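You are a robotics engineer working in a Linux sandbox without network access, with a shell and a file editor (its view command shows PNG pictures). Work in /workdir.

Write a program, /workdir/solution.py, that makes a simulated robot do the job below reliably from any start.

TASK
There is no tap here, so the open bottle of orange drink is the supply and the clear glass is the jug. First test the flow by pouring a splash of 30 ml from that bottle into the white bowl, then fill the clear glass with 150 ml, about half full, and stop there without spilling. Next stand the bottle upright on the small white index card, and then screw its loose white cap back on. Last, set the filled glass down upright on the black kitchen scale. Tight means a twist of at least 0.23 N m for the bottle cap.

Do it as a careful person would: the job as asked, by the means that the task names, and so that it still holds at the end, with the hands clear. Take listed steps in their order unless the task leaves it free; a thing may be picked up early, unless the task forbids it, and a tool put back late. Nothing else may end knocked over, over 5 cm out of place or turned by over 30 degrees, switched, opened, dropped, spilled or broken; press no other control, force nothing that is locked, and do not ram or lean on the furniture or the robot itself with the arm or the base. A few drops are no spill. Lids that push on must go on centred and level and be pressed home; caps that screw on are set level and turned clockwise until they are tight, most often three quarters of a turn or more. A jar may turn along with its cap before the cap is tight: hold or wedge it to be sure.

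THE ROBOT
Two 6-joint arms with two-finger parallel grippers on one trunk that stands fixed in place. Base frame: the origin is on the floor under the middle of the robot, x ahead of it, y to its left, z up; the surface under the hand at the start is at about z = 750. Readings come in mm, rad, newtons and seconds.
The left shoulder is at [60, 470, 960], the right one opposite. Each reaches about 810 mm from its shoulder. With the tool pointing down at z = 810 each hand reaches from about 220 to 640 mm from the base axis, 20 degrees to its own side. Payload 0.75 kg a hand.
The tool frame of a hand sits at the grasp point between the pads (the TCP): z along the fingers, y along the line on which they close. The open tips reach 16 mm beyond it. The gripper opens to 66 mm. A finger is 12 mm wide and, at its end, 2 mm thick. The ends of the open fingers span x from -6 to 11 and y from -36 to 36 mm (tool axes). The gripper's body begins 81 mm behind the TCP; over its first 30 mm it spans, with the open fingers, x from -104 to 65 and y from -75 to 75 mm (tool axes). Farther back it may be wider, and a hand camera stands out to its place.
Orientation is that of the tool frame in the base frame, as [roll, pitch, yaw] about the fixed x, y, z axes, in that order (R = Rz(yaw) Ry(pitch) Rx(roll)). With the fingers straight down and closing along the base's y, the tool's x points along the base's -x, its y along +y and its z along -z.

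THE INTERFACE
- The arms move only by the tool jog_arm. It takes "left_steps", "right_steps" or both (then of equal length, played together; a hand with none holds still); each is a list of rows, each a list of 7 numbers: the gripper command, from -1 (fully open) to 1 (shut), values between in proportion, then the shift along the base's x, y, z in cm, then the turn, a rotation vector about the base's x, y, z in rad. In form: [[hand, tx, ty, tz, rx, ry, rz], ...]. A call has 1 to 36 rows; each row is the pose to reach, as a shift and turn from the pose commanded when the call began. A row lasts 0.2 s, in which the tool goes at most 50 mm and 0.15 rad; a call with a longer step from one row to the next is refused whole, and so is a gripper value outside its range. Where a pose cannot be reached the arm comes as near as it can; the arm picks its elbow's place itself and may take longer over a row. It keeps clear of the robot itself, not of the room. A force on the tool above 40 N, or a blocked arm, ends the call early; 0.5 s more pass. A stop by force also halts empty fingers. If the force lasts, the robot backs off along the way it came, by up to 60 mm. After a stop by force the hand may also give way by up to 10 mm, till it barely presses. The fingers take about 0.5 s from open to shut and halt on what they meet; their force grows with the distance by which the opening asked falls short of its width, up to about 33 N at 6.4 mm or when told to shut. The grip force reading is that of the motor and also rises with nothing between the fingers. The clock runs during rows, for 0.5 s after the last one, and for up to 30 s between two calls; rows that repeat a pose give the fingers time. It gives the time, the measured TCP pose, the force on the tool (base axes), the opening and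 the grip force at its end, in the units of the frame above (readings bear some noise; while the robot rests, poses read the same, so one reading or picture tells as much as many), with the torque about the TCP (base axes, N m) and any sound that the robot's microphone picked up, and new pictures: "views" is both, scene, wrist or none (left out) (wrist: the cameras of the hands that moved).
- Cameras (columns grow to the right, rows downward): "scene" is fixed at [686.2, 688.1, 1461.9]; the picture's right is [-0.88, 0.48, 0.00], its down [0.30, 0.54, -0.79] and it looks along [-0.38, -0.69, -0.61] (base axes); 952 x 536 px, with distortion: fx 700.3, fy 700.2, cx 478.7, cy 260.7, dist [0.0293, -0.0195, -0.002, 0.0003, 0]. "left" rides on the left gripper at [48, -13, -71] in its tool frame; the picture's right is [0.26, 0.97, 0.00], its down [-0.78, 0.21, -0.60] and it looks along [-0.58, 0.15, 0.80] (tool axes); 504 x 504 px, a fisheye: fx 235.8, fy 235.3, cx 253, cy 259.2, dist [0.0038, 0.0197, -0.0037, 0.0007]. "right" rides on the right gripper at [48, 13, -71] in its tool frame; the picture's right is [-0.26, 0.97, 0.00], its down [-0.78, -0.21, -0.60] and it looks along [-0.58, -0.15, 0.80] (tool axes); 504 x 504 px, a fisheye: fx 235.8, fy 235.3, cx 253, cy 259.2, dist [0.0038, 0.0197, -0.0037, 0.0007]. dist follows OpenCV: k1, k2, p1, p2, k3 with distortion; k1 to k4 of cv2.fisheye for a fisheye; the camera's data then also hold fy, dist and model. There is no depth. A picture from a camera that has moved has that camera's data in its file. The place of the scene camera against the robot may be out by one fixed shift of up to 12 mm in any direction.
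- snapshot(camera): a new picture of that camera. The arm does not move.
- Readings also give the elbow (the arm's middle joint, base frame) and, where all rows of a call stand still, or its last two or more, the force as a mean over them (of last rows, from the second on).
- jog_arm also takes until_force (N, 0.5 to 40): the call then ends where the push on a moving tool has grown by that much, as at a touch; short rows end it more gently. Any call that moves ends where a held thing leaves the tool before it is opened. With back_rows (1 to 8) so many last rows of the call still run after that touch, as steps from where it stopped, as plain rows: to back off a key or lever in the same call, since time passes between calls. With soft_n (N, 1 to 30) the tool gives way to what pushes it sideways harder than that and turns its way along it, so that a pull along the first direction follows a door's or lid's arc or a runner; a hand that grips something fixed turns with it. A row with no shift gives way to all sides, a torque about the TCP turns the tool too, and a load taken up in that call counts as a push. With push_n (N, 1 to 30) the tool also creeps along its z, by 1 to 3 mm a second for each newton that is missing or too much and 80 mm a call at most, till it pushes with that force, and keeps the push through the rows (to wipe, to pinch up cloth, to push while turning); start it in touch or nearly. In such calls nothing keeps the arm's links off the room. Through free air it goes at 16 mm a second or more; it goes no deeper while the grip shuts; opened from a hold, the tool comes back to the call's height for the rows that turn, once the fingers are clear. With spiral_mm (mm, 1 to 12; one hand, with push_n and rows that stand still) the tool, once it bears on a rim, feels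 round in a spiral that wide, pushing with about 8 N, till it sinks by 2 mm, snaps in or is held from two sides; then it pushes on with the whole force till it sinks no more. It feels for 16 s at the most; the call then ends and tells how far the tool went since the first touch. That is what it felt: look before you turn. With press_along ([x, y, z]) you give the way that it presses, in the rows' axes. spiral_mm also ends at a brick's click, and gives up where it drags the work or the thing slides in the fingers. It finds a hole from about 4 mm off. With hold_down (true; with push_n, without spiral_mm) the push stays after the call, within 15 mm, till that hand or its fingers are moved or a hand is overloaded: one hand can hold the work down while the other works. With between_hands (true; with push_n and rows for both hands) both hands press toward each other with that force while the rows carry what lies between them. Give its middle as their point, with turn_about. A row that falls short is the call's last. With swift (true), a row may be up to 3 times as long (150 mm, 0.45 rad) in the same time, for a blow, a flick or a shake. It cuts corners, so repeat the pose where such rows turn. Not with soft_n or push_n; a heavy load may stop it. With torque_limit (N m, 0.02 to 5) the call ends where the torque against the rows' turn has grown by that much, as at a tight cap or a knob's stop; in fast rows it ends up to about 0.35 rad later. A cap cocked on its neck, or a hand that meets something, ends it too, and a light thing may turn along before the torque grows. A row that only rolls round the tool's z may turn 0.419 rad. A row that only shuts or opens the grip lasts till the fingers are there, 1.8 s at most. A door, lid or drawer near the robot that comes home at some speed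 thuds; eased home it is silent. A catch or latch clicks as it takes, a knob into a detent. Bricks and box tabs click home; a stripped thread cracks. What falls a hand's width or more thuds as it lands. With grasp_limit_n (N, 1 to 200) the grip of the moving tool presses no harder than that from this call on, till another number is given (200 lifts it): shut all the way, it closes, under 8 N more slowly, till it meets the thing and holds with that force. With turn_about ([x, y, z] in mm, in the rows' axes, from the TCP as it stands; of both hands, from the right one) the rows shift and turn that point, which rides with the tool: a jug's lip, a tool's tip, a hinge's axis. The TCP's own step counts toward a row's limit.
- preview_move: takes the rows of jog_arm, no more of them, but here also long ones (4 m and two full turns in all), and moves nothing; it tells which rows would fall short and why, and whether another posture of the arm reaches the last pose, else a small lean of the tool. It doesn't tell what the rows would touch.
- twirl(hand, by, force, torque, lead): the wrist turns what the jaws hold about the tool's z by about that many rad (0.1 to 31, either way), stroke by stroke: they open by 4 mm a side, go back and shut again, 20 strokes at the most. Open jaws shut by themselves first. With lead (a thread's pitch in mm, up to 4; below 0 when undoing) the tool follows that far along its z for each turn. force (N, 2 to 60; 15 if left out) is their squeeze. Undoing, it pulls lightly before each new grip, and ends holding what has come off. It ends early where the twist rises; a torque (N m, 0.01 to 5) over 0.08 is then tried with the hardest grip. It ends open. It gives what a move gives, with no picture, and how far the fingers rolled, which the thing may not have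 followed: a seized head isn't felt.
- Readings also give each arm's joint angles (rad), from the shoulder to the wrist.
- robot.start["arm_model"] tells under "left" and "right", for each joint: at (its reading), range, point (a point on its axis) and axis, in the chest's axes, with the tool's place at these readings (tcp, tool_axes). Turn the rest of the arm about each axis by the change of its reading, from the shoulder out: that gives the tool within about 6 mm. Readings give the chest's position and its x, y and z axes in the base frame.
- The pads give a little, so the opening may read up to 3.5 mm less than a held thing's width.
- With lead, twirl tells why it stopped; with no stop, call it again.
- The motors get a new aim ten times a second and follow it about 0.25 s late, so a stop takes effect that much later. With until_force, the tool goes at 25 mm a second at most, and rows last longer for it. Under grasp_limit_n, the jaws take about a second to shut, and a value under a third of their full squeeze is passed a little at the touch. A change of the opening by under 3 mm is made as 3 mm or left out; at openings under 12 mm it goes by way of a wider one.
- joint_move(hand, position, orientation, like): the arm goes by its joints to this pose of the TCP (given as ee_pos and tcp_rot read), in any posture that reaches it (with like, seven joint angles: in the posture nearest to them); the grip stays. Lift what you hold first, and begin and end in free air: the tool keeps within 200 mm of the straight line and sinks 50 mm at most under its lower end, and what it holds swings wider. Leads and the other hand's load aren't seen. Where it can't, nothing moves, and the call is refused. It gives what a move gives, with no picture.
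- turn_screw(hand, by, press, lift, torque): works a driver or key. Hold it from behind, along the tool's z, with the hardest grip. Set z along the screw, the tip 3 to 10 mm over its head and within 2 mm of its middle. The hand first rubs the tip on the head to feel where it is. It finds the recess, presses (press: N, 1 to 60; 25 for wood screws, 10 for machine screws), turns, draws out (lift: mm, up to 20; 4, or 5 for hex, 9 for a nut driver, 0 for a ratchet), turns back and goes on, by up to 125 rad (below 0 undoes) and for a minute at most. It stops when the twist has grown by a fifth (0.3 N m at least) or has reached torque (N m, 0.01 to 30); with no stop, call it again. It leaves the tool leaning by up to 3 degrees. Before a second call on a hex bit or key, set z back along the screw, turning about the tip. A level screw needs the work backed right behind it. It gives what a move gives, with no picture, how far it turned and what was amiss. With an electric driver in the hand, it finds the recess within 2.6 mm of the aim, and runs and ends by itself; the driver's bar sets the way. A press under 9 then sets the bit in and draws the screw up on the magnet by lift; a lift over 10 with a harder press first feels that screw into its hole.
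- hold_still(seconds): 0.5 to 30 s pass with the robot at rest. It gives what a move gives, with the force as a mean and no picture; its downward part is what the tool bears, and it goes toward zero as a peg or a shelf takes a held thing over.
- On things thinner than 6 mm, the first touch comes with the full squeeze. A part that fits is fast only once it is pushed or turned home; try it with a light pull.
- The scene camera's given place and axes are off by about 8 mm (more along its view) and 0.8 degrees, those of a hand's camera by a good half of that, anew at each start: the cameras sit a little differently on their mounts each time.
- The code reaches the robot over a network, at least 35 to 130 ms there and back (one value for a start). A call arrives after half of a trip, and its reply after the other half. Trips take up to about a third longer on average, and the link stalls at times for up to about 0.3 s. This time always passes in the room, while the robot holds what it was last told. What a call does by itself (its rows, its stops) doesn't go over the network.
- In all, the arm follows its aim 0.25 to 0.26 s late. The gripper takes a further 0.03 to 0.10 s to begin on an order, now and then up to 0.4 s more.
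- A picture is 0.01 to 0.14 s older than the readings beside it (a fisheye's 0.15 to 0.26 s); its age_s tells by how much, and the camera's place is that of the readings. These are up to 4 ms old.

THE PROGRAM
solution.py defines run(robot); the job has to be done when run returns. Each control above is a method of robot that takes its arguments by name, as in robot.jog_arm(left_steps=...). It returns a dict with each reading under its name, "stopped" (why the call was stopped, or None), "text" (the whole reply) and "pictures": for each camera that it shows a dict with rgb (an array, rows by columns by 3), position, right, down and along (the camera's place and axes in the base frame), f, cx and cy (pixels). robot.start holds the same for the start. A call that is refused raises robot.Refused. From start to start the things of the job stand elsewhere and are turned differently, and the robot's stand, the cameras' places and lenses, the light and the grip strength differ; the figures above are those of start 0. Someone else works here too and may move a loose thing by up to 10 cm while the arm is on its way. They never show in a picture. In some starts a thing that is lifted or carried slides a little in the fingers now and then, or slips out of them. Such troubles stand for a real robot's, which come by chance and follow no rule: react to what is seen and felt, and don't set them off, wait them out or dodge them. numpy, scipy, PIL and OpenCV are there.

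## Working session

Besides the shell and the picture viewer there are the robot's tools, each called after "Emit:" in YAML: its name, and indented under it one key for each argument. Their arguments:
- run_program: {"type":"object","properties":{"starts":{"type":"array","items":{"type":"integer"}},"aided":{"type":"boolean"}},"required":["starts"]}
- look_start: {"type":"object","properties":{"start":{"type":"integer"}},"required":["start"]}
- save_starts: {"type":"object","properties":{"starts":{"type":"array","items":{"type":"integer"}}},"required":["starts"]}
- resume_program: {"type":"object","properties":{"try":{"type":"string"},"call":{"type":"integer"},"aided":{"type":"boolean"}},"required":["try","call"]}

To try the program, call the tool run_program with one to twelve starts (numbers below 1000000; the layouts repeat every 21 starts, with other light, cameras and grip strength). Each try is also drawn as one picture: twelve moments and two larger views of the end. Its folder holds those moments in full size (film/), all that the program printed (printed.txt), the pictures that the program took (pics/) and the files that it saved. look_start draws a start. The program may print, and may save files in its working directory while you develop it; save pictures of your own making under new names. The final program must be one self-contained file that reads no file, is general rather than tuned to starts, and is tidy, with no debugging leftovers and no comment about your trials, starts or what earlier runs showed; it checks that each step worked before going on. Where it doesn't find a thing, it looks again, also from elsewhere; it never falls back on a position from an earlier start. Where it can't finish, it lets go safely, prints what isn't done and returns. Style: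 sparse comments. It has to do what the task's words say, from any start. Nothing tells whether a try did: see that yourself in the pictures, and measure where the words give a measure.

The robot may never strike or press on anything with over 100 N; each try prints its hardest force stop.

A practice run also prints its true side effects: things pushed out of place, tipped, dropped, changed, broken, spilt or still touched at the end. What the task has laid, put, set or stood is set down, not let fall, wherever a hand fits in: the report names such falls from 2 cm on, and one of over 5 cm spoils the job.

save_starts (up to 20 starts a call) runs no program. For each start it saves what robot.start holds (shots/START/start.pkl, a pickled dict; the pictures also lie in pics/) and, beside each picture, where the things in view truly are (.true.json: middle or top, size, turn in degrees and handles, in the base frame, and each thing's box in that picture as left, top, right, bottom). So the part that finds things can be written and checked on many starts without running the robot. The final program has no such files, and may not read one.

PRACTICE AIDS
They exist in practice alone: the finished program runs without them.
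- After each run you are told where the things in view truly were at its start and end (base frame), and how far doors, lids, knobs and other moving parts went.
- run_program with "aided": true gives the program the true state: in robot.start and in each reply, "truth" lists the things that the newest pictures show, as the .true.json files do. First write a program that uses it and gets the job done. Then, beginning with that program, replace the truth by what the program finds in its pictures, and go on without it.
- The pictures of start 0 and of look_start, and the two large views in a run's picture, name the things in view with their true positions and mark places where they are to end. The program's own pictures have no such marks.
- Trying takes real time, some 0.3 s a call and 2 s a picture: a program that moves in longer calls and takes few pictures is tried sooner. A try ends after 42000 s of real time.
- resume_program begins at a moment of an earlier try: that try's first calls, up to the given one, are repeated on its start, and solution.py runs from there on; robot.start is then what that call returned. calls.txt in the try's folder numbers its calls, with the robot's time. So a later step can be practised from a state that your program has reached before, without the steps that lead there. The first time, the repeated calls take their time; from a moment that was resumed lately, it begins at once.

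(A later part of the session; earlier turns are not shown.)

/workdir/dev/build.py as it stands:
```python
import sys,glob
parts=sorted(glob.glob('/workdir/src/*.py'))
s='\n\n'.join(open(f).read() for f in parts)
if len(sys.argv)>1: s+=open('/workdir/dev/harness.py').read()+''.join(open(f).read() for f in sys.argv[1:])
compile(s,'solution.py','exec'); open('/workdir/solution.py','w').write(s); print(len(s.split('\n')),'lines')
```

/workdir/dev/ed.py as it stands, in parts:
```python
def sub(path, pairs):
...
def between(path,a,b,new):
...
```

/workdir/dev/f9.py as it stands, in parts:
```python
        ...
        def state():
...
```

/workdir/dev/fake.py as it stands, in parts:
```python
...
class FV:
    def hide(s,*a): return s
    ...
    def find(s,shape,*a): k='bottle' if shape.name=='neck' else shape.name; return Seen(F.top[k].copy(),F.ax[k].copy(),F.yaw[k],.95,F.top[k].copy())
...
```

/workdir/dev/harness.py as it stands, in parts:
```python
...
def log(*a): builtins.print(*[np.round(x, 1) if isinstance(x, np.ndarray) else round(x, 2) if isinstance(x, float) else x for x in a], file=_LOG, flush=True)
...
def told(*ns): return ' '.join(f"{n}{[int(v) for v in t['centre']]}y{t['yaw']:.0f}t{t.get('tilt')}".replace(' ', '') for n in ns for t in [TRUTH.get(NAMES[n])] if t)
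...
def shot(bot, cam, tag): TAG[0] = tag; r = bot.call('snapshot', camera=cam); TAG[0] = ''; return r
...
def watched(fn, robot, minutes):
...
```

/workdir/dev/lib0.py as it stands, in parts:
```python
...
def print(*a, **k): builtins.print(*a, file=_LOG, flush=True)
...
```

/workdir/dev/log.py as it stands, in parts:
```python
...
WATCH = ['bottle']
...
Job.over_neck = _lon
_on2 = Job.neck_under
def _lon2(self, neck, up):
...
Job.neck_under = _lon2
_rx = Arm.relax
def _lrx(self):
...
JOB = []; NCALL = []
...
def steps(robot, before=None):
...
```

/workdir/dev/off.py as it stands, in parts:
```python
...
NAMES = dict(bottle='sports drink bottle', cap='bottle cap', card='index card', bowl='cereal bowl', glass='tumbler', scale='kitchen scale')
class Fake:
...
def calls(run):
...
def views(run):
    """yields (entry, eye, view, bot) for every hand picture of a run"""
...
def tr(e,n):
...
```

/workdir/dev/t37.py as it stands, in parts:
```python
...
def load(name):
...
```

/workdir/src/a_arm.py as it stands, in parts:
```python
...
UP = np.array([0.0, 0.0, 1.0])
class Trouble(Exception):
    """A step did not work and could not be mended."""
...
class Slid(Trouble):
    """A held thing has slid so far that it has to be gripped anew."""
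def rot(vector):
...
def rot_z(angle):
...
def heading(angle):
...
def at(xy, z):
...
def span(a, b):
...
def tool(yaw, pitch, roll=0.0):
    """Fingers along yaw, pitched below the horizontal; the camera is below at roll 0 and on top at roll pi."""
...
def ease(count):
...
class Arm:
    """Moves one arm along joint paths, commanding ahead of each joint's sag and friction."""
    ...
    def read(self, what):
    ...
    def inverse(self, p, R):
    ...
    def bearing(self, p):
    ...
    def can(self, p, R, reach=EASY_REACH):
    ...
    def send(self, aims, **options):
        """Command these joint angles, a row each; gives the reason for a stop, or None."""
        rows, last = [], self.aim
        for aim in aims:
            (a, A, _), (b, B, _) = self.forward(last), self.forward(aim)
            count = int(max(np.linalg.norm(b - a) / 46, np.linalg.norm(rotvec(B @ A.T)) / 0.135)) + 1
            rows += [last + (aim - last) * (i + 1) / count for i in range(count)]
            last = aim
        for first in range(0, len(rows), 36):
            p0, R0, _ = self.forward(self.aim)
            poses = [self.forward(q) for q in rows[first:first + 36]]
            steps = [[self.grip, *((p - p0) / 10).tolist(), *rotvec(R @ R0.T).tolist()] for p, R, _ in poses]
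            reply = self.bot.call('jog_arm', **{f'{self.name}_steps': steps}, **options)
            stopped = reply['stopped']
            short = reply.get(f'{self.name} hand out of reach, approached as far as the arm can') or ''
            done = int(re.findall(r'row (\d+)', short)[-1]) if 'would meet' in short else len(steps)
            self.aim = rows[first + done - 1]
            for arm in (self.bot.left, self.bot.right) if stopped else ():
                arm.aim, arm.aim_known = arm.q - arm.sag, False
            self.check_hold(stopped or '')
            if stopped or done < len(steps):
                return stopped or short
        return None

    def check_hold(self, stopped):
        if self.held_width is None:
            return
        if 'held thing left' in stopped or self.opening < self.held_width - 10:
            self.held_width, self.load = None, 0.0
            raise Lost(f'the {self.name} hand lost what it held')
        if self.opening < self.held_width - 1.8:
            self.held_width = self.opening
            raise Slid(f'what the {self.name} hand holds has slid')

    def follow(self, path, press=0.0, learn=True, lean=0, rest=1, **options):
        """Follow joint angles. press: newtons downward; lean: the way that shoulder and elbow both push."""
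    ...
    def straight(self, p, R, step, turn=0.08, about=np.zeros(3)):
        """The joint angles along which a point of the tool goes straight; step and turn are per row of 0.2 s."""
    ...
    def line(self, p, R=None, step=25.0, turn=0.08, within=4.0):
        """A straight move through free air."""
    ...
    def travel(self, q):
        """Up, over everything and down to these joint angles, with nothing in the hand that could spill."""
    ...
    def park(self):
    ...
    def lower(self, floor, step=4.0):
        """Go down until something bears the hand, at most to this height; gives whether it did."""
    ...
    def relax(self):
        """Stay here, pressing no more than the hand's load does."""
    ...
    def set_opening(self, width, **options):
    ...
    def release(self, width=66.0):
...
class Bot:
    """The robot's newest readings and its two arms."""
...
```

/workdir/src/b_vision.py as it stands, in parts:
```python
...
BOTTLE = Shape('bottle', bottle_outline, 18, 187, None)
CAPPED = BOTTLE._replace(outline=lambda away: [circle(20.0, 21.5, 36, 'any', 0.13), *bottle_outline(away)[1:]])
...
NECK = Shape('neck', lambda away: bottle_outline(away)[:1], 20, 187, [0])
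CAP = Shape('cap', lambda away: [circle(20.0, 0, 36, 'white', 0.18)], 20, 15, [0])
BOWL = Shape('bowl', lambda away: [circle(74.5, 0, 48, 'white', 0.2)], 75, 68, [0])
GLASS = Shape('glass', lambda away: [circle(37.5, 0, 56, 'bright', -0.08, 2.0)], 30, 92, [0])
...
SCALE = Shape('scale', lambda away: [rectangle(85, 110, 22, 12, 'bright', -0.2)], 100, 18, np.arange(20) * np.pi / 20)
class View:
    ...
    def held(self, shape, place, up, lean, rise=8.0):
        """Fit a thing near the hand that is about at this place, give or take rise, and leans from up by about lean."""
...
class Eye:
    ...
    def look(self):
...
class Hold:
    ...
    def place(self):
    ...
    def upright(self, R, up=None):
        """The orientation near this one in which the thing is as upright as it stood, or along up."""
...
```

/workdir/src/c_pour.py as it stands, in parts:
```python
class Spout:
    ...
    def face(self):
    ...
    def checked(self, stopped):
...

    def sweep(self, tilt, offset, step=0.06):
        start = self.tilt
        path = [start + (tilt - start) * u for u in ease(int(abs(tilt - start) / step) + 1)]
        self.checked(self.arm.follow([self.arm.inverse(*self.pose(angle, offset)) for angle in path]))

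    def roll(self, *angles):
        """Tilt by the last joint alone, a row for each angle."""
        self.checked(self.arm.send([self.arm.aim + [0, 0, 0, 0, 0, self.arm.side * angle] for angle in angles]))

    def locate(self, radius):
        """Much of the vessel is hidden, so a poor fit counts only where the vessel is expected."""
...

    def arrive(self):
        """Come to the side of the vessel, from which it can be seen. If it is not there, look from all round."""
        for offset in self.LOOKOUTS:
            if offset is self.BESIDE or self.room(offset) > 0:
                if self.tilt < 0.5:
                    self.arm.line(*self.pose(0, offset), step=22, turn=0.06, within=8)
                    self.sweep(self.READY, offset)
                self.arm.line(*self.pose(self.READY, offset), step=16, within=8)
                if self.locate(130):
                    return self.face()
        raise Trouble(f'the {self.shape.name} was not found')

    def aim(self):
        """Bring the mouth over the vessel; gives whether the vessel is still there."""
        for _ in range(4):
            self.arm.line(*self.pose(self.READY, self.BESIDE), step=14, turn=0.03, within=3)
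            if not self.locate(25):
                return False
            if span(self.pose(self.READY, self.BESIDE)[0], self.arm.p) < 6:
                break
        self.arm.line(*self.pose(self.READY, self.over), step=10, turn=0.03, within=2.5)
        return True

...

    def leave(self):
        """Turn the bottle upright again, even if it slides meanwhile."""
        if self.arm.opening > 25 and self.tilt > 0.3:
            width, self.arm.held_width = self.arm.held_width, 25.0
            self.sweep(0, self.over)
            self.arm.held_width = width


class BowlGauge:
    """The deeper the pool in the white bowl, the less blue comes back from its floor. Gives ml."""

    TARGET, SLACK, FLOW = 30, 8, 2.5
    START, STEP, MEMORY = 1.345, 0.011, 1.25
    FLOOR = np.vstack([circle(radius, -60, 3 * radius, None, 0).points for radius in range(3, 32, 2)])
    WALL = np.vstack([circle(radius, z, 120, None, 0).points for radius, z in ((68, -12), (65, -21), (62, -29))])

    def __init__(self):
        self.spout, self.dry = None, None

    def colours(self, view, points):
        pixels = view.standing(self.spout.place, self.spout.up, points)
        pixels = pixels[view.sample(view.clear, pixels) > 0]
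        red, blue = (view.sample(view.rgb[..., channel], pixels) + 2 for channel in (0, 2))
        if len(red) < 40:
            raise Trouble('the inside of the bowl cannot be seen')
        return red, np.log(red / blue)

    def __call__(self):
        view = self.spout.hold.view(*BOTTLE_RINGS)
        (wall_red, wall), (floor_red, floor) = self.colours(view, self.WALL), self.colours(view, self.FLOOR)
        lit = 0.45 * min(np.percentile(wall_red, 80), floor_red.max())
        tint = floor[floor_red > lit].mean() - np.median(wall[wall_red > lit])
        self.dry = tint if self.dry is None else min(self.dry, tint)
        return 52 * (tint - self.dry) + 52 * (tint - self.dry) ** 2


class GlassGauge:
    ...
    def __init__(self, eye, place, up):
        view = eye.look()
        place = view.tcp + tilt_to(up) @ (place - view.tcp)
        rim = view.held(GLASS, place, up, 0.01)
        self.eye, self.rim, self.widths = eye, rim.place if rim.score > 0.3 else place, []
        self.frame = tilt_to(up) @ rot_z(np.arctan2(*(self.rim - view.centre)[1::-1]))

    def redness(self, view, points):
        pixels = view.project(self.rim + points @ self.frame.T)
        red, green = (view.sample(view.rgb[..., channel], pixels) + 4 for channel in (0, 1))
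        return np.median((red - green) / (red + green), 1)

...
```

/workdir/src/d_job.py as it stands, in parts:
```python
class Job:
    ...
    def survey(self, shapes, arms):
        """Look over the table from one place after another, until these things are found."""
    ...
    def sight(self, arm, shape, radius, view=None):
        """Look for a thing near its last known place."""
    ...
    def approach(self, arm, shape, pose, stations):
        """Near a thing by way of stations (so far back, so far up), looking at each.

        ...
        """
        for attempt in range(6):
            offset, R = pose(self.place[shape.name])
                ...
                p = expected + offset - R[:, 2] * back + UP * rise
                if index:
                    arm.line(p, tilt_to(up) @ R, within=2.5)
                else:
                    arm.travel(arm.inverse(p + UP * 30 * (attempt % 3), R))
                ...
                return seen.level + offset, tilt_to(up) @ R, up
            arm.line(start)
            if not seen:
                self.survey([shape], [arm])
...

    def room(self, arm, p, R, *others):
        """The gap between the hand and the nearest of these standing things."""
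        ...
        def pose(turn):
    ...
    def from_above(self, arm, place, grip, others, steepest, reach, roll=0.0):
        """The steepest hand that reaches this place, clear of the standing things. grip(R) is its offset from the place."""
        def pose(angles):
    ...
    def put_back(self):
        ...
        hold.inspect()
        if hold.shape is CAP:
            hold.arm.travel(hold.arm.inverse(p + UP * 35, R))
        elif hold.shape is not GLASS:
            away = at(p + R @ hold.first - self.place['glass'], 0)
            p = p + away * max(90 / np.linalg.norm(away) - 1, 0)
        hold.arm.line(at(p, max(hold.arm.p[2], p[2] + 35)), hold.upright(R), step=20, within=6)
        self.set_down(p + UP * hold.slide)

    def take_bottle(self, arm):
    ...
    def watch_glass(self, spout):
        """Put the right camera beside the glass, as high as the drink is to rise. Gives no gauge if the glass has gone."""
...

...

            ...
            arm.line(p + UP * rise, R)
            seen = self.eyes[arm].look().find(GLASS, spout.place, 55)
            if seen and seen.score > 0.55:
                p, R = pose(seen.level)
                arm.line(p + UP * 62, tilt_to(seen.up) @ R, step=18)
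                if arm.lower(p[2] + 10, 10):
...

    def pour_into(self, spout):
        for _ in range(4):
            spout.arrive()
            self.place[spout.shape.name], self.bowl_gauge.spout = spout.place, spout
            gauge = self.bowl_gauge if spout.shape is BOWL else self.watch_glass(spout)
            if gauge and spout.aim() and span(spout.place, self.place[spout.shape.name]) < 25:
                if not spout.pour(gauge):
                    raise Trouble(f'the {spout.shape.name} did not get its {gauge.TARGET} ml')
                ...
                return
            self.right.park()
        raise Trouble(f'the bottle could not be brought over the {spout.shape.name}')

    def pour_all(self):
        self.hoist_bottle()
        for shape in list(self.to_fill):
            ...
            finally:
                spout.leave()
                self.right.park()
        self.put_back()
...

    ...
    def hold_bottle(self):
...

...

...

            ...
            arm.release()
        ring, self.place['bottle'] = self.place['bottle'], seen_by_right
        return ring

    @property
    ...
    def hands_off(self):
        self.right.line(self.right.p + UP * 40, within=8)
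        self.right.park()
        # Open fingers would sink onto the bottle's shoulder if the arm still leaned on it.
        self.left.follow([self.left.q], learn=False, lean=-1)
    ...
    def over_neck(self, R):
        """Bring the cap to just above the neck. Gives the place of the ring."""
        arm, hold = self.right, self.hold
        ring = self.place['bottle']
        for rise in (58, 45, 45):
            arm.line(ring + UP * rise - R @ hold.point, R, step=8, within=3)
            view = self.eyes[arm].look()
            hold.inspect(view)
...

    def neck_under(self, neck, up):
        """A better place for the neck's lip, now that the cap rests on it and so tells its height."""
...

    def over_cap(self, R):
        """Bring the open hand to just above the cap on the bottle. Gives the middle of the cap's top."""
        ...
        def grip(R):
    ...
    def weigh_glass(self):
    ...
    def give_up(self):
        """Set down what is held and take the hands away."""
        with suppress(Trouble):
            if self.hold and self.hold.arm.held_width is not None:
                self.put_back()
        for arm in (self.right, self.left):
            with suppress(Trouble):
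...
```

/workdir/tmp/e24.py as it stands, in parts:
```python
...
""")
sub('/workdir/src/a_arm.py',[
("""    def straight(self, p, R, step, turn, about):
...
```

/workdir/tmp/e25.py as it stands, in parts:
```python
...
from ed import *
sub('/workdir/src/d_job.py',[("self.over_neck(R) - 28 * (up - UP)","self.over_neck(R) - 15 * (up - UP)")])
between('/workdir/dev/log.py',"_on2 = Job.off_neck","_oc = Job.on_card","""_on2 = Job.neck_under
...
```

```bash
cd /workdir; cat dev/off.py; cat dev/ed.py; ls runs/ | tail -12; ls runs/*024* | head -20; ls dev | tr '\n' ' '; grep -h "find over" runs/*024*/log.txt runs/*024*/*/log.txt 2>/dev/null | head -40
```

```text
import sys,pickle,json,glob,numpy as np,cv2
sys.path.insert(0,'/workdir/dev')
exec('\n\n'.join(open(f).read() for f in sorted(glob.glob('/workdir/src/*.py'))))
NAMES = dict(bottle='sports drink bottle', cap='bottle cap', card='index card', bowl='cereal bowl', glass='tumbler', scale='kitchen scale')
class Fake:
    Refused=KeyError
    def __init__(s,n): s.start=pickle.load(open(f'/workdir/shots/{n}/start.pkl','rb'))
def layout(n):
    out={}
    for m in (n,(n+21)%42):
      for f in glob.glob(f'/workdir/shots/{m}/pics/*.true.json'):
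        for t in json.load(open(f))['things']:
            for k,v in NAMES.items():
                if t['name']==v and t['centre'][0]<720: out.setdefault(k,np.array(t['centre']+[np.radians(t['yaw'])]))
    return out
def calls(run):
    out=[]
    with open(f'/workdir/runs/{run}/calls.pkl','rb') as f:
        for _ in range(100000):
            try: out.append(pickle.load(f))
            except Exception: break
    return out
def decoded(p): return {**p,'rgb':cv2.imdecode(p['rgb'],1)}
SH=dict(bottle=BOTTLE,bowl=BOWL,glass=GLASS,cap=CAP,card=CARD,scale=SCALE)
np.set_printoptions(linewidth=200,suppress=True,precision=2)
def views(run):
    """yields (entry, eye, view, bot) for every hand picture of a run"""
    f=Fake.__new__(Fake); n=int(run.split('start')[-1]); import os
    f.start=pickle.load(open(f'/workdir/runs/{run}/start.pkl' if os.path.exists(f'/workdir/runs/{run}/start.pkl') else f'/workdir/shots/{n}/start.pkl','rb'))
    b=Bot(f); eyes={a.name:Eye(a) for a in (b.left,b.right)}
    for i,e in enumerate(calls(run)):
        b.state.update(e); e['i']=i
        for h,p in e['pictures'].items():
            if h in eyes: yield e,eyes[h],eyes[h].view(decoded(p)),b
def tr(e,n):
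    t=e['truth'].get(NAMES['bottle' if n=='neck' else n]); return None if t is None else np.array(t['centre'],float)
def posedpts(v,shape,s):
    T=Rotation.align_vectors([s.up],[UP])[0].as_matrix(); yaw=np.arctan2(*(s.place-v.centre)[1::-1]) if shape.yaws is None else s.yaw
    return np.vstack([s.place+e.points@(T@rot_z(yaw)).T for e in shape.outline(span(s.place,v.centre))])
def crop(v,P,text='',size=300,margin=1.5,Q=None):
    uv=v.project(P); c=(uv.min(0)+uv.max(0))/2; h=max(np.ptp(uv,axis=0).max()/2*margin,25); k=size/2/h
    im=v.lens['rgb'][:,:,::-1].copy(); im[v.clear==0]//=2
    im=cv2.warpAffine(im,np.array([[k,0,size/2-k*c[0]],[0,k,size/2-k*c[1]]]),(size,size),flags=cv2.INTER_CUBIC)
    for p in uv: cv2.circle(im,tuple(((p-c)*k+size/2).round().astype(int)),1,(0,255,0),-1)
    for p in ([] if Q is None else v.project(Q)): cv2.circle(im,tuple(((p-c)*k+size/2).round().astype(int)),1,(255,0,255),-1)
    cv2.putText(im,text,(3,14),0,.45,(0,255,255),1); return im
def sheet(ims,cols,out):
    ims=list(ims)
    while len(ims)%cols: ims.append(np.zeros_like(ims[0]))
    cv2.imwrite(out,np.vstack([np.hstack(ims[i:i+cols]) for i in range(0,len(ims),cols)]))
def sub(path, pairs):
    s=open(path).read()
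    for a,b in pairs:
        assert s.count(a)==1,(path,s.count(a),a[:60])
        s=s.replace(a,b)
    open(path,'w').write(s)
def between(path,a,b,new):
    s=open(path).read(); i,j=s.index(a),s.index(b,s.index(a)); open(path,'w').write(s[:i]+new+s[j:])
024_start20
024_start25
024_start4
024_start7
024_start8
024_start9
025_start0
025_start1
025_start13
025_start19
025_start45
025_start8
runs/024_start0:
calls.pkl
calls.txt
film
film.png
log.txt
pics
printed.txt
solution.py
start.pkl

runs/024_start1:
calls.pkl
calls.txt
film
film.png
log.txt
pics
printed.txt
solution.py
build.py cam.py crop.py e1.py e2.py e3.py e4.py e5.py e6.py e7.py e8.py ed.py f1.py f2.py f3.py f4.py f5.py f6.py f7.py f8.py f9.py fake.py fakepour.py fitk.py harness.py lay.py lay.txt lib0.py log.py med_left.npy med_right.npy mont.py off.py plot.py sheet.py short.py t1.py t10.py t11.py t12.py t13.py t14.py t15.py t16.py t17.py t18.py t19.py t2.py t20.py t21.py t22.py t23.py t24.py t25.py t26.py t27.py t28.py t29.py t3.py t30.py t31.py t32.py t33.py t34.py t35.py t36.py t37.py t38.py t39.py t4.py t40.py t41.py t42.py t43.py t44.py t45.py t46.py t47.py t48.py t49.py t5.py t50.py t51.py t52.py t53.py t54.py t55.py t56.py t57.py t58.py t59.py t6.py t60.py t61.py t62.py t63.py t64.py t65.py t66.py t67.py t7.py t8.py t9.py tab.py trace.py trace2.py   find over bowl 0.61 [379.1 316.4 820.3] up [-0.3 -0.4] d 1.68
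  find over glass 0.67 [498.3 119.3 848. ] up [-1.3 -0.2] d 4.4
  find over bowl 0.61 [387.3 312.9 818.5] up [-0.2 -0.1] d 1.58
  find over glass 0.63 [508.8  19.5 848.1] up [-1.3  0.5] d 2.15
  find over bowl 0.64 [491.5 337.6 818.3] up [0.2 0. ] d 0.08
  find over glass 0.68 [538.9  93.3 845. ] up [-0.7 -0.4] d 6.45
  find over bowl 0.66 [341.2 227.  813.8] up [0.5 0.9] d 2.74
  find over glass 0.69 [476.2  74.  847.8] up [-1.3  0.2] d 5.43
  find over bowl 0.56 [422.7 401.7 813.7] up [0.4 0.9] d 0.94
  find over glass 0.47 [494.3 134.2 842.5] up [-0.1  0. ] d 6.96
  find over bowl 0.56 [354.3 348.  821.1] up [-0.1 -0.6] d 1.18
  find over glass 0.65 [490.9 176.8 849.2] up [-1.4 -0.4] d 6.33
  find over bowl 0.6 [381.6 287.3 813.6] up [0.7 0.7] d 2.36
  find over glass 0.32 [516.  101.6 842.3] up [-0.1 -0. ] d 7.24
  find over bowl 0.68 [460.9 195.  825.1] up [-1.6 -0.8] d 6.61
  find over glass 0.69 [532.6  65.1 856.5] up [-3.3 -0.1] d 7.32
  find over bowl 0.6 [465.7 195.8 824.5] up [-1.3 -0.8] d 2.74
  find over glass 0.41 [549.5  65.9 845. ] up [-0.6 -0.3] d 14.18
  find over bowl 0.64 [446.3 341.9 818.3] up [-0.2 -0. ] d 1.88
  find over glass 0.68 [533.8 180.5 850.3] up [-1.7 -0.2] d 1.77
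  find over bowl 0.67 [388.  324.  818.8] up [-0.2 -0.1] d 1.09
  find over bowl 0.64 [526.  362.6 812. ] up [1.  1.2] d 2.32
  find over glass 0.27 [512.2  74.3 837.8] up [ 1.1 -0.1] d 26.93
  find over glass 0.72 [536.4 157.7 842.1] up [-0.4  0.5] d 6.0
```

```bash
cd /workdir; grep -h "held watch_glass glass" runs/024*/log.txt | awk '{print $4}' | tr '\n' ' '; echo; cat > dev/t68.py <<'E'
exec(open('/workdir/dev/off.py').read())
# neck fit from above: free height against known height
for run in sys.argv[1:]:
    rows=[]
    for e,eye,v,b in views(run):
        if e['tag']!='seat_cap' or eye.arm.name!='right': continue
        arm=eye.arm; cap,bot=tr(e,'cap'),tr(e,'bottle'); tb=e['truth'][NAMES['bottle']].get('tilt') or 0
        d=bot+[0,0,85]-cap-[0,0,7.5]
        if not -52<d[2]<-38 or tb>1: continue
        R=arm.R; pt=-R.T@(at(-R@[5,0,10],-12-(R@[11,0,16])[2]))
        c=v.held(CAP,arm.p+R@pt,UP,.03); up=c.up.copy(); ax=R.T@up; ax[1]=0; up=R@ax/np.linalg.norm(ax)
        v.hide(c.place,up,(21,0),(21,-15)); F=np.array([np.cross(R[:,1],UP),R[:,1],UP]); out=[]
        for rise,z in ((12,0),(1.0,0),(1.0,2)):
            s=v.held(NECK,c.place+d+[0,0,z],up,.01,rise); est=s.place+(up-UP)*45-c.place
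            out.append(np.r_[F@(est-d),s.score])
        rows.append(np.concatenate(out))
    if rows: print(run,len(rows),'pitch %.2f'%np.arcsin(-R[2,2]),np.round(np.mean(rows,0),1),'sd',np.round(np.std(rows,0)[[0,1,4,5]],1))
E
(python3 dev/t68.py 024_start{0,1,2,4,7,8} > tmp/a.txt 2>&1 &); python3 dev/t68.py 024_start{9,11,12,19,20,25} > tmp/b.txt 2>&1; sleep 10; cat tmp/a.txt tmp/b.txt
```

```text
0.55 0.56 0.57 0.5 0.5 0.46 0.54 0.62 0.47 0.53 0.58 0.28 0.41 
024_start0 5 pitch 1.50 [ 0.5 -0.1  3.   0.7  1.1 -0.4  0.   0.7  0.7 -0.3  2.1  0.7] sd [1.6 0.7 0.4 0.7]
024_start1 8 pitch 0.63 [-1.8  0.7 -0.1  0.5  2.5 -2.5  0.4  0.5  0.2 -1.9  2.3  0.5] sd [6.6 2.8 5.2 2.6]
024_start4 6 pitch 0.97 [1.8 0.2 0.7 0.9 1.9 0.2 0.6 0.9 1.3 0.3 1.4 0.9] sd [1.2 0.5 1.1 0.5]
024_start7 2 pitch 0.81 [ 1.7 -2.5  1.2  1.   2.7 -2.6  0.7  1.   1.8 -2.5  1.3  0.9] sd [3.3 0.9 2.8 0.9]
024_start9 5 pitch 0.95 [0.1 1.1 3.  0.9 1.2 0.9 1.6 0.9 0.7 1.  2.4 0.9] sd [0.7 0.5 0.4 0.5]
024_start11 2 pitch 0.72 [0.7 0.2 1.4 0.9 1.1 0.1 0.9 0.9 0.4 0.2 1.7 0.9] sd [0.5 1.3 0.5 1.2]
024_start12 5 pitch 1.49 [-1.4  0.1  3.   0.7 -0.7 -0.1  0.2  0.8 -1.1  0.1  2.1  0.8] sd [0.9 0.2 0.4 0.2]
024_start19 3 pitch 1.34 [-0.1  2.2  2.9  0.8  0.8  1.9  0.5  0.8  0.2  2.1  2.2  0.8] sd [0.1 0.7 0.5 0.8]
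024_start20 5 pitch 1.53 [ 1.5 -1.2  0.7  0.8  1.7 -1.3  0.1  0.8  1.3 -1.1  1.9  0.8] sd [0.7 0.8 0.6 0.9]
024_start25 3 pitch 1.11 [-0.9  1.1  2.3  0.8 -0.2  1.   0.9  0.8 -0.8  1.1  2.2  0.8] sd [0.8 1.  0.6 1.1]
```

```bash
cd /workdir; cat > dev/t69.py <<'E'
exec(open('/workdir/dev/off.py').read())
# opening and lag of each tilt
for run in sys.argv[1:]:
    f=Fake.__new__(Fake); f.start=pickle.load(open(f'/workdir/runs/{run}/start.pkl','rb')); b=Bot(f); a=b.left; cur=None; out=[]; w0=None
    for e in calls(run):
        b.state.update(e); roll=np.degrees(np.arcsin(min(abs(a.R[2,1]),1)))
        if e['tag'] not in ('pour','dry','dryscene','watch_glass','over','GB','GG','hoist_bottle') : continue
        if roll<8 and 30<a.opening<38:
            if cur: out.append(cur); cur=None
            w0=a.opening
        elif roll>50 and w0:
            cur=cur or dict(w0=w0,t0=e['t'],d=[],g=[])
            cur['d'].append(a.opening-w0); cur['t1']=e['t']; cur['g'].append(float(a.read('grip_force')))
    if cur: out.append(cur)
    print(run,*[f"[{c['w0']:.1f} {c['t1']-c['t0']:.0f}s first {c['d'][0]:+.1f} max {max(c['d']):+.1f} last {c['d'][-1]:+.1f} g{c['g'][0]:.0f}]" for c in out])
E
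python3 dev/t69.py 024_start{0,1,2,4,7,8,9,11,12,19,20,25} $(cd runs; ls -d 023_* 022_*)
```

```text
024_start0 [34.8 10s first +0.0 max +0.0 last +0.0 g33] [34.8 28s first +0.0 max +0.0 last +0.0 g33]
024_start1 [34.6 10s first +0.2 max +0.2 last +0.2 g24] [34.6 26s first +0.0 max +0.0 last +0.0 g24]
024_start2 [35.5 11s first -0.1 max -0.1 last -0.2 g29] [35.3 30s first -0.3 max -0.3 last -0.3 g29]
024_start4 [35.0 12s first -0.2 max -0.2 last -0.4 g27] [34.1 27s first +0.1 max +0.1 last +0.1 g26]
024_start7 [34.7 11s first +0.0 max +0.0 last +0.0 g28] [34.7 29s first +0.0 max +0.0 last +0.0 g27]
024_start8 [35.0 6s first -35.0 max +31.0 last +31.0 g18] [34.7 10s first +0.0 max +0.3 last +0.3 g22] [34.7 8s first +0.9 max +31.0 last +31.0 g22] [35.3 38s first +0.3 max +30.7 last +30.7 g22]
024_start9 [34.6 11s first +0.0 max +0.0 last +0.0 g33] [34.6 60s first +0.0 max +0.0 last +0.0 g33]
024_start11 [35.7 12s first +0.0 max +0.0 last +0.0 g25] [35.7 28s first +0.0 max +0.0 last +0.0 g25]
024_start12 [34.6 11s first +0.0 max +0.0 last +0.0 g33] [34.6 28s first +0.0 max +0.0 last +0.0 g33]
024_start19 [35.2 11s first -0.2 max -0.2 last -0.2 g31] [35.0 30s first +0.0 max +0.0 last -0.2 g30]
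024_start20 [34.7 12s first +0.0 max +0.0 last +0.0 g33] [34.7 27s first +0.0 max +0.0 last +0.0 g33]
024_start25 [35.8 13s first +0.0 max +0.0 last +0.0 g31] [35.8 27s first +0.0 max +0.0 last +0.0 g31]
022_start0 [35.9 9s first -1.1 max -1.1 last -1.1 g32] [34.8 24s first +0.0 max +0.0 last +0.0 g33]
022_start1 [34.8 9s first +0.2 max +0.4 last +0.4 g24] [34.8 22s first +0.4 max +1.2 last +1.0 g24]
022_start11 [35.7 12s first -0.3 max -0.3 last -0.9 g24] [34.8 22s first +0.3 max +0.3 last +0.3 g24]
022_start12 [34.6 10s first +0.2 max +0.4 last +0.2 g33] [34.6 22s first +0.2 max +0.5 last +0.4 g34]
022_start19 [35.2 18s first -0.2 max +0.0 last +0.0 g32]
022_start2 [35.3 5s first -0.6 max -0.5 last -0.5 g28]
022_start25 [34.6 11s first +0.0 max +0.0 last +0.0 g33] [34.6 29s first +0.0 max +0.0 last +0.0 g32]
022_start36 [36.8 10s first -2.2 max -2.2 last -2.2 g32] [34.6 21s first +0.0 max +0.0 last +0.0 g30]
022_start41 [35.2 15s first -0.4 max -0.4 last -0.4 g28] [34.8 23s first +0.0 max +0.4 last +0.4 g28]
022_start45 [34.6 10s first +1.4 max +1.4 last +1.4 g23]
022_start7 [34.7 9s first +0.0 max +0.0 last +0.0 g33] [34.7 35s first +0.0 max +31.3 last +31.3 g33]
022_start9 [34.6 11s first +0.3 max +0.7 last +0.7 g28] [34.6 23s first +0.5 max +0.7 last +0.7 g29]
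023_start0 [34.8 10s first +0.0 max +0.0 last +0.0 g33] [34.8 27s first +0.0 max +0.0 last +0.0 g33]
023_start1 [34.8 9s first +0.0 max +0.0 last +0.0 g22] [34.6 22s first +0.2 max +0.2 last +0.2 g23]
023_start12 [34.6 11s first +0.0 max +0.0 last +0.0 g33] [34.6 23s first +0.0 max +0.0 last +0.0 g33]
023_start19 [34.8 11s first +0.0 max +0.0 last +0.0 g33] [34.8 25s first +0.0 max +0.0 last +0.0 g33]
023_start2 [35.3 11s first -0.1 max -0.1 last -0.1 g31] [35.0 23s first +0.0 max +0.0 last +0.0 g31]
023_start25 [33.7 11s first +0.0 max +0.0 last -0.2 g32] [35.1 24s first -0.1 max -0.1 last -0.1 g29]
023_start36 [34.6 11s first +0.0 max +0.0 last +0.0 g31] [34.6 22s first +0.0 max +0.7 last +0.7 g31]
023_start4 [35.6 12s first +0.0 max +0.0 last +0.0 g26] [35.5 24s first +0.0 max +0.0 last +0.0 g26]
023_start41 [35.2 15s first +0.0 max +0.0 last -0.4 g31] [34.4 31s first +0.4 max +31.6 last +31.6 g30]
023_start45 [35.0 9s first +0.0 max +0.3 last +0.3 g23] [34.6 6s first -34.6 max +31.5 last +31.5 g18] [34.6 6s first -34.6 max +31.5 last +31.5 g18]
023_start7 [34.7 11s first +0.0 max +0.0 last +0.0 g33] [34.7 24s first +0.0 max +0.0 last +0.0 g33]
023_start9 [34.6 11s first +0.0 max +0.0 last +0.0 g33] [34.6 19s first +0.0 max +0.0 last +0.0 g33]
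```

```bash
cd /workdir; cp -r src old/src_pre26; cat > dev/e9.py <<'E'
import sys; sys.path.insert(0,'/workdir/dev')
from ed import *
A,C,D='src/a_arm.py','src/c_pour.py','src/d_job.py'
sub(A,[("""            self.check_hold(stopped or '')
""","""            for arm in (self.bot.left, self.bot.right):
                arm.check_hold(stopped or '')
"""),
("""        if 'held thing left' in stopped or self.opening""","""        if f'({self.name} hand): the held thing left' in stopped or self.opening""")])
between(C,"    def sweep(self, tilt, offset","    def roll(",'''    def sweep(self, tilt, offset, step=0.06):
        start = self.tilt
        path = [start + (tilt - start) * u for u in ease(int(abs(tilt - start) / step) + 1)]
        self.checked(self.arm.follow([self.arm.inverse(*self.pose(angle, offset)) for angle in path]))

''')
between(C,"    def arrive(self):","    def aim(self):",'''    def lookouts(self):
        return [offset for offset in self.LOOKOUTS if offset is self.BESIDE or self.room(offset) > 0]

    def hover(self):
        """Come to the side of the vessel with the bottle upright, which is easiest on the grip."""
        self.straighten()
        self.arm.line(*self.pose(0, self.lookouts()[0]), step=22, turn=0.06, within=8)

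    def search(self, count=None):
        """Tilt the bottle out of the camera's way and look for the vessel, from so many places at most."""
        if self.tilt < 0.5:
            self.hover()
            self.sweep(self.READY, self.lookouts()[0])
        for offset in self.lookouts()[:count]:
            self.arm.line(*self.pose(self.READY, offset), step=16, within=8)
            if self.locate(130):
                self.face()
                return True
        return False

''')
between(C,"    def leave(self):","class BowlGauge",'''    def straighten(self):
        """Turn the bottle upright again, even if it slides meanwhile."""
        if self.arm.opening > 25 and self.tilt > 0.3:
            width, self.arm.held_width = self.arm.held_width, 25.0
            mouth = self.hold.place + 17 * self.arm.R @ self.hold.axis
            self.sweep(0, rot_z(-self.yaw) @ at(mouth - self.place, self.over[2]))
            self.arm.held_width = width


''')
sub(C,[("""    def colours(self, view, points):""","""    def ready(self, spout):
        self.spout = spout
        return spout.locate(25)

    def colours(self, view, points):"""),
("""        self.eye, self.rim, self.widths = eye, rim.place if rim.score > 0.3 else place, []
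""","""        self.eye, self.rim, self.score, self.widths = eye, rim.place if rim.score > 0.3 else place, rim.score, []
"""),
("""    def redness(self, view, points):""","""    def ready(self, _):
        rim = self.eye.look().held(GLASS, self.rim, self.frame[:, 2], 0.01)
        return rim.score > 0.6 * self.score and span(rim.place, self.rim) < 12

    def redness(self, view, points):""")])
sub(D,[("""            arm.line(start)
            if not seen:""","""            if index:
                arm.line(start)
            if not seen:"""),
("""        if hold.shape is CAP:
            hold.arm.travel(hold.arm.inverse(p + UP * 35, R))
        elif hold.shape is not GLASS:
            away = at(p + R @ hold.first - self.place['glass'], 0)
            p = p + away * max(90 / np.linalg.norm(away) - 1, 0)
        hold.arm.line(at(p, max(hold.arm.p[2], p[2] + 35)), hold.upright(R), step=20, within=6)
""","""        if hold.shape is CAP:
            hold.arm.travel(hold.arm.inverse(p + UP * 35, R))
        else:
            if hold.shape is not GLASS:
                away = at(p + R @ hold.first - self.place['glass'], 0)
                p = p + away * max(90 / np.linalg.norm(away) - 1, 0)
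            hold.arm.line(at(p, max(hold.arm.p[2], p[2] + 35)), hold.upright(R), step=20, within=6)
"""),
("""            seen = self.eyes[arm].look().find(GLASS, spout.place, 55)
            if seen and seen.score > 0.55:
                p, R = pose(seen.level)
""","""            seen = self.eyes[arm].look().find(GLASS, spout.place, 120)
            if seen and seen.score > (0.55 if span(seen.level, spout.place) < 45 else 0.65):
                if span(seen.level, spout.place) > 45:
                    spout.place = seen.level
                    spout.face()
                    return self.watch_glass(spout, retries - 1) if retries else None
                p, R = pose(seen.level)
""") if 0 else
("""            seen = self.eyes[arm].look().find(GLASS, spout.place, 55)
            if seen and seen.score > 0.55:
                p, R = pose(seen.level)
""","""            seen = self.eyes[arm].look().find(GLASS, spout.place, 55)
            if seen and seen.score > 0.55:
                p, R = pose(seen.level)
"""),
("""            spout.arrive()
            self.place[spout.shape.name], self.bowl_gauge.spout = spout.place, spout
            gauge = self.bowl_gauge if spout.shape is BOWL else self.watch_glass(spout)
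            if gauge and spout.aim() and span(spout.place, self.place[spout.shape.name]) < 25:
                if not""","""            spout.hover()
            gauge = self.bowl_gauge if spout.shape is BOWL else self.watch_glass(spout)
            if gauge and spout.search(3) and spout.aim() and gauge.ready(spout):
                if not"""),
("""                return
            self.right.park()
        raise Trouble(f'the bottle could not be brought""","""                return
            self.right.park()
            if not spout.search():
                raise Trouble(f'the {spout.shape.name} was not found')
        raise Trouble(f'the bottle could not be brought"""),
("""                spout.leave()
""","""                self.place[shape.name] = spout.place
                spout.straighten()
"""),
("""        ring, self.place['bottle'] = self.place['bottle'], seen_by_right
        return ring
""","""        ring = self.place['bottle']
        self.place['bottle'] = seen_by_right if span(ring - self.to_left, seen_by_right) < 25 else ring - self.to_left
        return ring
"""),
("""        self.right.line(self.right.p + UP * 40, within=8)
        self.right.park()
""","""        with suppress(Trouble):
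            self.right.line(self.right.p + UP * 40, within=8)
        self.right.park()
""")])
between(D,"    def neck_under(","    def over_cap(",'''    def check_cap(self):
        """A cap that is pressed off its middle can turn between the pads."""
        arm, hold = self.right, self.hold
        view, up = self.eyes[arm].look(), arm.R @ hold.axis
        level = view.held(CAP, hold.place, up, 0.02)
        free = view.held(CAP, level.place, up, 0.2)
        if free.score > level.score + 0.1 and free.up @ up < np.cos(0.17):
            arm.line(arm.p + UP * 25, step=8, within=6)
            raise Slid('the cap has turned in the fingers')

    def seat_cap(self, R):
        """Hook the cap's near edge over the neck's lip, then level it: it sinks 9 mm, onto the thread."""
        arm, hold = self.right, self.hold
        arm.travel(arm.inverse(self.place['bottle'] - R @ [25, 0, 75], R))
        self.sight(arm, BOTTLE, 35)
        R = hold.upright(R)
        up, ahead, tilted = R @ hold.axis, np.cross(R[:, 1], UP), rot(-0.08 * R[:, 1]) @ R
        highest = -np.inf
        for short, past in ((8, 3), (6, 4), (9, 2), (5, 5), (7, 3), (10, 4)):
            neck, edge = self.over_neck(R) - 15 * (up - UP), hold.point - 15 * hold.axis
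            arm.line(at(neck - short * ahead - tilted @ edge, arm.p[2]), tilted, step=6, within=1.2)
            if not arm.lower(arm.p[2] - 42, 3.0):
                break
            highest = max(highest, hold.place[2])
            arm.follow(arm.straight(at(neck + past * ahead - tilted @ edge, arm.p[2]), tilted, 1.2), press=3.0)
            arm.follow(arm.straight(arm.p + (arm.R - R) @ edge + ahead - 5 * UP, R, 1.2, 0.02, edge), press=3.0, rest=3)
            arm.relax()
            self.check_cap()
            if hold.place[2] < highest - 5.5:
                self.place['cap'], self.bottle = hold.place, CAPPED
                return
            arm.line(arm.p + UP * (highest + 11 - hold.place[2]), step=6, within=4)
        raise Slid('the cap did not go onto the neck')

''')
E
python3 dev/e9.py; grep -h "the held thing left" runs/02[34]*/log.txt | head -5; grep -n "leave\|arrive" src/*.py dev/f6.py dev/log.py dev/fake*.py; for s in 0 9; do python3 dev/trace2.py 023_start$s left 1 1 glass | head -3; done; cat dev/trace2.py
```

```text
STOP 455.4 hold_bottle stopped in row 3 (left hand): the held thing left the tool; the commanded pose is now the measured one
STOP 80.6 watch_glass stopped in row 8 (left hand): the held thing left the tool; the commanded pose is now the measured one
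STOP 100.6 hoist_bottle stopped in row 5 (left hand): the held thing left the tool; the commanded pose is now the measured one
STOP 118.8 take_bottle stopped in row 9 (left hand): the held thing left the tool; the commanded pose is now the measured one
STOP 190.2 pour stopped in row 20 (left hand): the held thing left the tool; the commanded pose is now the measured one
src/a_arm.py:262:            raise Trouble(f'the {self.name} arm did not arrive')
# usage: trace2.py run hand first last [thing]
exec(open('/workdir/dev/off.py').read())
run,h=sys.argv[1:3]; f=Fake.__new__(Fake); f.start=pickle.load(open(f'/workdir/runs/{run}/start.pkl','rb')); b=Bot(f); a=getattr(b,h); C=calls(run)
np.set_printoptions(precision=1)
for i,e in list(enumerate(C))[int(sys.argv[3]):int(sys.argv[4]) or None]:
    b.state.update(e)
    if e['control']=='snapshot': continue
    t=[e['truth'].get(NAMES[n]) for n in sys.argv[5:]]
    print(i,e['tag'][:8],'%.1f'%e['t'],a.p,'r%.0f'%a.reach(a.p,a.R),'q',(1000*a.q[1:3]).round().astype(int),'F',a.read('ft_force').round().astype(int),'T',(100*a.read('wrist_torque')).round().astype(int),'g',a.opening,e[h+'_grip_force'],(e['stopped'] or '')[:60],*[f"{[int(v) for v in x['centre']]} y{x['yaw']:.0f} t{x.get('tilt')}" for x in t if x])
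```

```bash
cd /workdir; python3 - <<'E'
import sys; sys.path.insert(0,'dev')
from ed import *
between('dev/log.py',"_on2 = Job.neck_under","_rx = Arm.relax","")
sub('dev/log.py',[("_rx = Arm.relax","_lw = Arm.lower\ndef _llw(self, *a):\n    r = _lw(self, *a)\n    if TAG[0] == 'seat_cap': log('  LANDED')\n    return r\nArm.lower = _llw\n_rx = Arm.relax")])
E
cat > dev/f7.py <<'E'
def go(robot):
    j = steps(robot)
def _weigh(self):
    _wg(self)
    arm = self.left; S = self.place['scale']
    for k, (back, turn) in enumerate(((150, 0.0), (150, 0.5))):
        yaw = arm.bearing(S) + turn; p = at(S - heading(yaw) * back, 960)
        with suppress(Trouble):
            arm.travel(arm.inverse(p, tool(yaw, 1.1))); shot(self.bot, 'left', 'WEIGH')
    arm.park()
_wg = Job.weigh_glass
def run(robot): watched(go, robot, 170)
E
cat dev/t28.py; python3 dev/build.py dev/log.py dev/f7.py; cd tmp && python3 ../dev/fake.py $(seq 0 20) | cut -c1-200 | head -40
```

```text
exec(open('/workdir/dev/off.py').read())
ims=[]
for run in sorted(glob.glob('/workdir/runs/'+sys.argv[1]),key=lambda s:int(s.split('start')[-1])):
    run=run.split('/')[-1]
    for e,eye,v,b in views(run):
        if e['tag'] in('WEIGH','WEIGH2'):
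            t=e['truth'][NAMES['scale']]; S=np.array(t['centre'],float); S[2]=768; yaw=np.radians(t['yaw'])
            s=v.find(SCALE,S,40); P=s.place if s else S; T=tilt_to(s.up) if s else np.eye(3)
            u,w=np.meshgrid(np.arange(-75,75,0.6),np.arange(-30,-125,-0.6))
            pts=P+np.stack([u,w,0*u],-1)@(T@rot_z(yaw)).T
            uv=v.project(pts).astype(np.float32); im=cv2.remap(v.lens['rgb'][:,:,::-1],uv[...,0],uv[...,1],cv2.INTER_CUBIC)
            cv2.putText(im,f"{run.split('start')[-1]} {e['tag'][5:]} #{e['i']}",(3,14),0,.5,(0,255,255),1); ims.append(im)
sheet(ims,6,'/workdir/view/w2.png')
1731 lines
[26, 155] wet s 28 0 505 turn 4.77 pour:5gl
[29, 149] wet s 28 1 511 turn 4.76 pour:7gl
  !! pour stand 224 129 ['steps', 'pour', 'pour_all', 'pour_into', 'search', 'sweep', '_c3', '_j']
[26, 154] wet s 27 2 490 turn 4.76 pour:6gl
[26, 155] wet s 27 3 478 turn 4.76 pour:6gl seat_cap:9hands
[27, 155] wet s 27 4 535 turn 4.76 pour:5gl
[26, 155] wet s 27 5 492 turn 4.76 pour:5gl
[26, 150] wet s 26 6 501 turn 4.76 pour:8gl
[26, 154] wet s 26 7 479 turn 4.75 pour:6gl seat_cap:7hands tighten_:12hands
[27, 155] wet s 28 8 507 turn 4.76 pour:5gl
[27, 155] wet s 28 9 539 turn 4.76 pour:5gl seat_cap:12hands
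[28, 149] wet s 29 10 486 turn 4.76 pour:8gl seat_cap:9hands
[28, 155] wet s 28 11 534 turn 4.76 pour:5gl seat_cap:10hands
[27, 154] wet s 28 12 534 turn 4.76 pour:5gl
[26, 155] wet s 26 13 477 turn 4.76 pour:6gl
[25, 156] wet s 27 14 498 turn 4.76 pour:6gl
[26, 154] wet s 26 15 468 turn 4.76 pour:6gl seat_cap:10hands
[28, 155] wet s 29 16 479 turn 4.76 pour:5gl
[26, 155] wet s 27 17 483 turn 4.76 pour:5gl seat_cap:9hands
[26, 155] wet s 27 18 471 turn 4.76 pour:6gl
  !! pour right range [ 1.08  0.49  0.76 -0.    1.91  1.07] 0.0 582 ['steps', 'pour', 'park', 'travel', 'draw_in', 'stretch', 'swing', 'take_over', '_c3', 'joint_move']
[26, 155] wet s 26 19 474 turn 4.76 pour:6gl
[26, 155] wet s 27 20 535 turn 4.76 pour:5gl
```

```bash
cd /workdir; cat > dev/wb.py <<'E'
# weighs the bowl before the glass goes on the scale, and photographs the display
def read_scale(j, tag):
    arm = j.left; t = TRUTH[NAMES['scale']]; S = np.array(t['centre'], float) + rot_z(np.radians(t['yaw'])) @ [0, -90, 0]
    out = -rot_z(np.radians(t['yaw']))[:, 1]; n = 0
    for turn in sorted(np.arange(-1.2, 1.3, 0.4), key=lambda a: heading(arm.bearing(S) + a) @ out):
        yaw = arm.bearing(S) + turn; R = tool(yaw, 1.2); p = at(S - heading(yaw) * 110, 930)
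        if arm.can(p, R) and n < 2 and j.room(arm, p, R, 'bottle') > 20:
            n += 1; arm.travel(arm.inverse(p, R)); shot(j.bot, 'left', tag); TAG[0] = 'wb'
def weigh_bowl(j):
    arm = j.left; TAG[0] = 'wb'; WATCH[:] = ['bowl']
    j.survey([SCALE], [j.left, j.right])
    def rim(place):
        def grip(R): return R @ [-1, 69 * np.sign((arm.shoulder - place) @ R[:, 1]), -16] - UP * 22
        return j.from_above(arm, place, grip, ['bottle', 'glass'], 1.4, 535, np.pi)
    arm.set_opening(36)
    p, R, up = j.approach(arm, BOWL, rim, [(90, 80), (0, 70)])
    arm.line(p + UP * 40, R, step=10); arm.line(p, R, step=8, within=2.5); arm.set_opening(0); p0, R0 = arm.p, arm.R
    arm.load = 3.5; arm.line(p0 + UP * 125, step=10, within=10)
    t = TRUTH[NAMES['scale']]; goal = j.place['scale'] + rot_z(np.radians(t['yaw'])) @ [0, 22, 0]
    turn = rot_z(arm.bearing(goal) - arm.bearing(j.place['bowl'])); p1 = at(goal + turn @ (p0 - j.place['bowl']), p0[2] + 18)
    arm.line(at(p1, arm.p[2]), turn @ R0, step=14, within=10); arm.line(p1 + UP * 22, step=10); arm.lower(p1[2] - 35); arm.release(36); arm.line(arm.p + UP * 60, step=10)
    log('BOWL ON SCALE', told('bowl', 'scale')); read_scale(j, 'WEIGHB')
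    arm.travel(arm.inverse(p1 + UP * 60, turn @ R0)); arm.line(p1 + UP * 40, turn @ R0); arm.line(p1, step=8); arm.set_opening(0); arm.load = 3.5
    arm.line(at(p1, p0[2] + 125), step=10, within=10); arm.line(p0 + UP * 125, R0, step=14, within=10); arm.line(p0 + UP * 22, step=10); arm.lower(p0[2] - 35); arm.release(36); arm.line(arm.p + UP * 60, step=10)
    arm.release(); log('BOWL BACK', told('bowl'))
_wg = Job.weigh_glass
def _weigh(self):
    try: weigh_bowl(self)
    except Trouble: self.left.release(); self.left.line(self.left.p + UP * 60)
    WATCH[:] = ['glass']; _wg(self); read_scale(self, 'WEIGH'); self.left.park()
Job.weigh_glass = _weigh
E
cat > dev/f7.py <<'E'
def go(robot): steps(robot)
def run(robot): watched(go, robot, 170)
E
cat > dev/f10.py <<'E'
def go(robot):
    j = Job(robot); JOB[:] = [j]; j.right.park(); j.survey([BOTTLE, BOWL, GLASS], [j.left, j.right]); j.weigh_glass()
def run(robot): watched(go, robot, 15)
E
sed -i "s/if e\['tag'\] in('WEIGH','WEIGH2'):/if e['tag'].startswith('WEIGH'):/" dev/t28.py
python3 dev/build.py dev/log.py dev/wb.py dev/f10.py; cd tmp && python3 ../dev/fake.py 0 1 2 3 4 5 | cut -c1-200 | head
```

```text
1753 lines
[0, 0] wet s 0 0 206 turn 0.00 survey:11bo wb:-17bo
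[0, 0] wet s 0 1 211 turn 0.00 wb:-17bo survey:11bo
[0, 0] wet s 0 2 208 turn 0.00 wb:-17bo survey:10bo
[0, 0] wet s 0 3 208 turn 0.00 wb:-17bo survey:10bo
[0, 0] wet s 0 4 211 turn 0.00 wb:-17bo
[0, 0] wet s 0 5 211 turn 0.00 wb:-17bo
```

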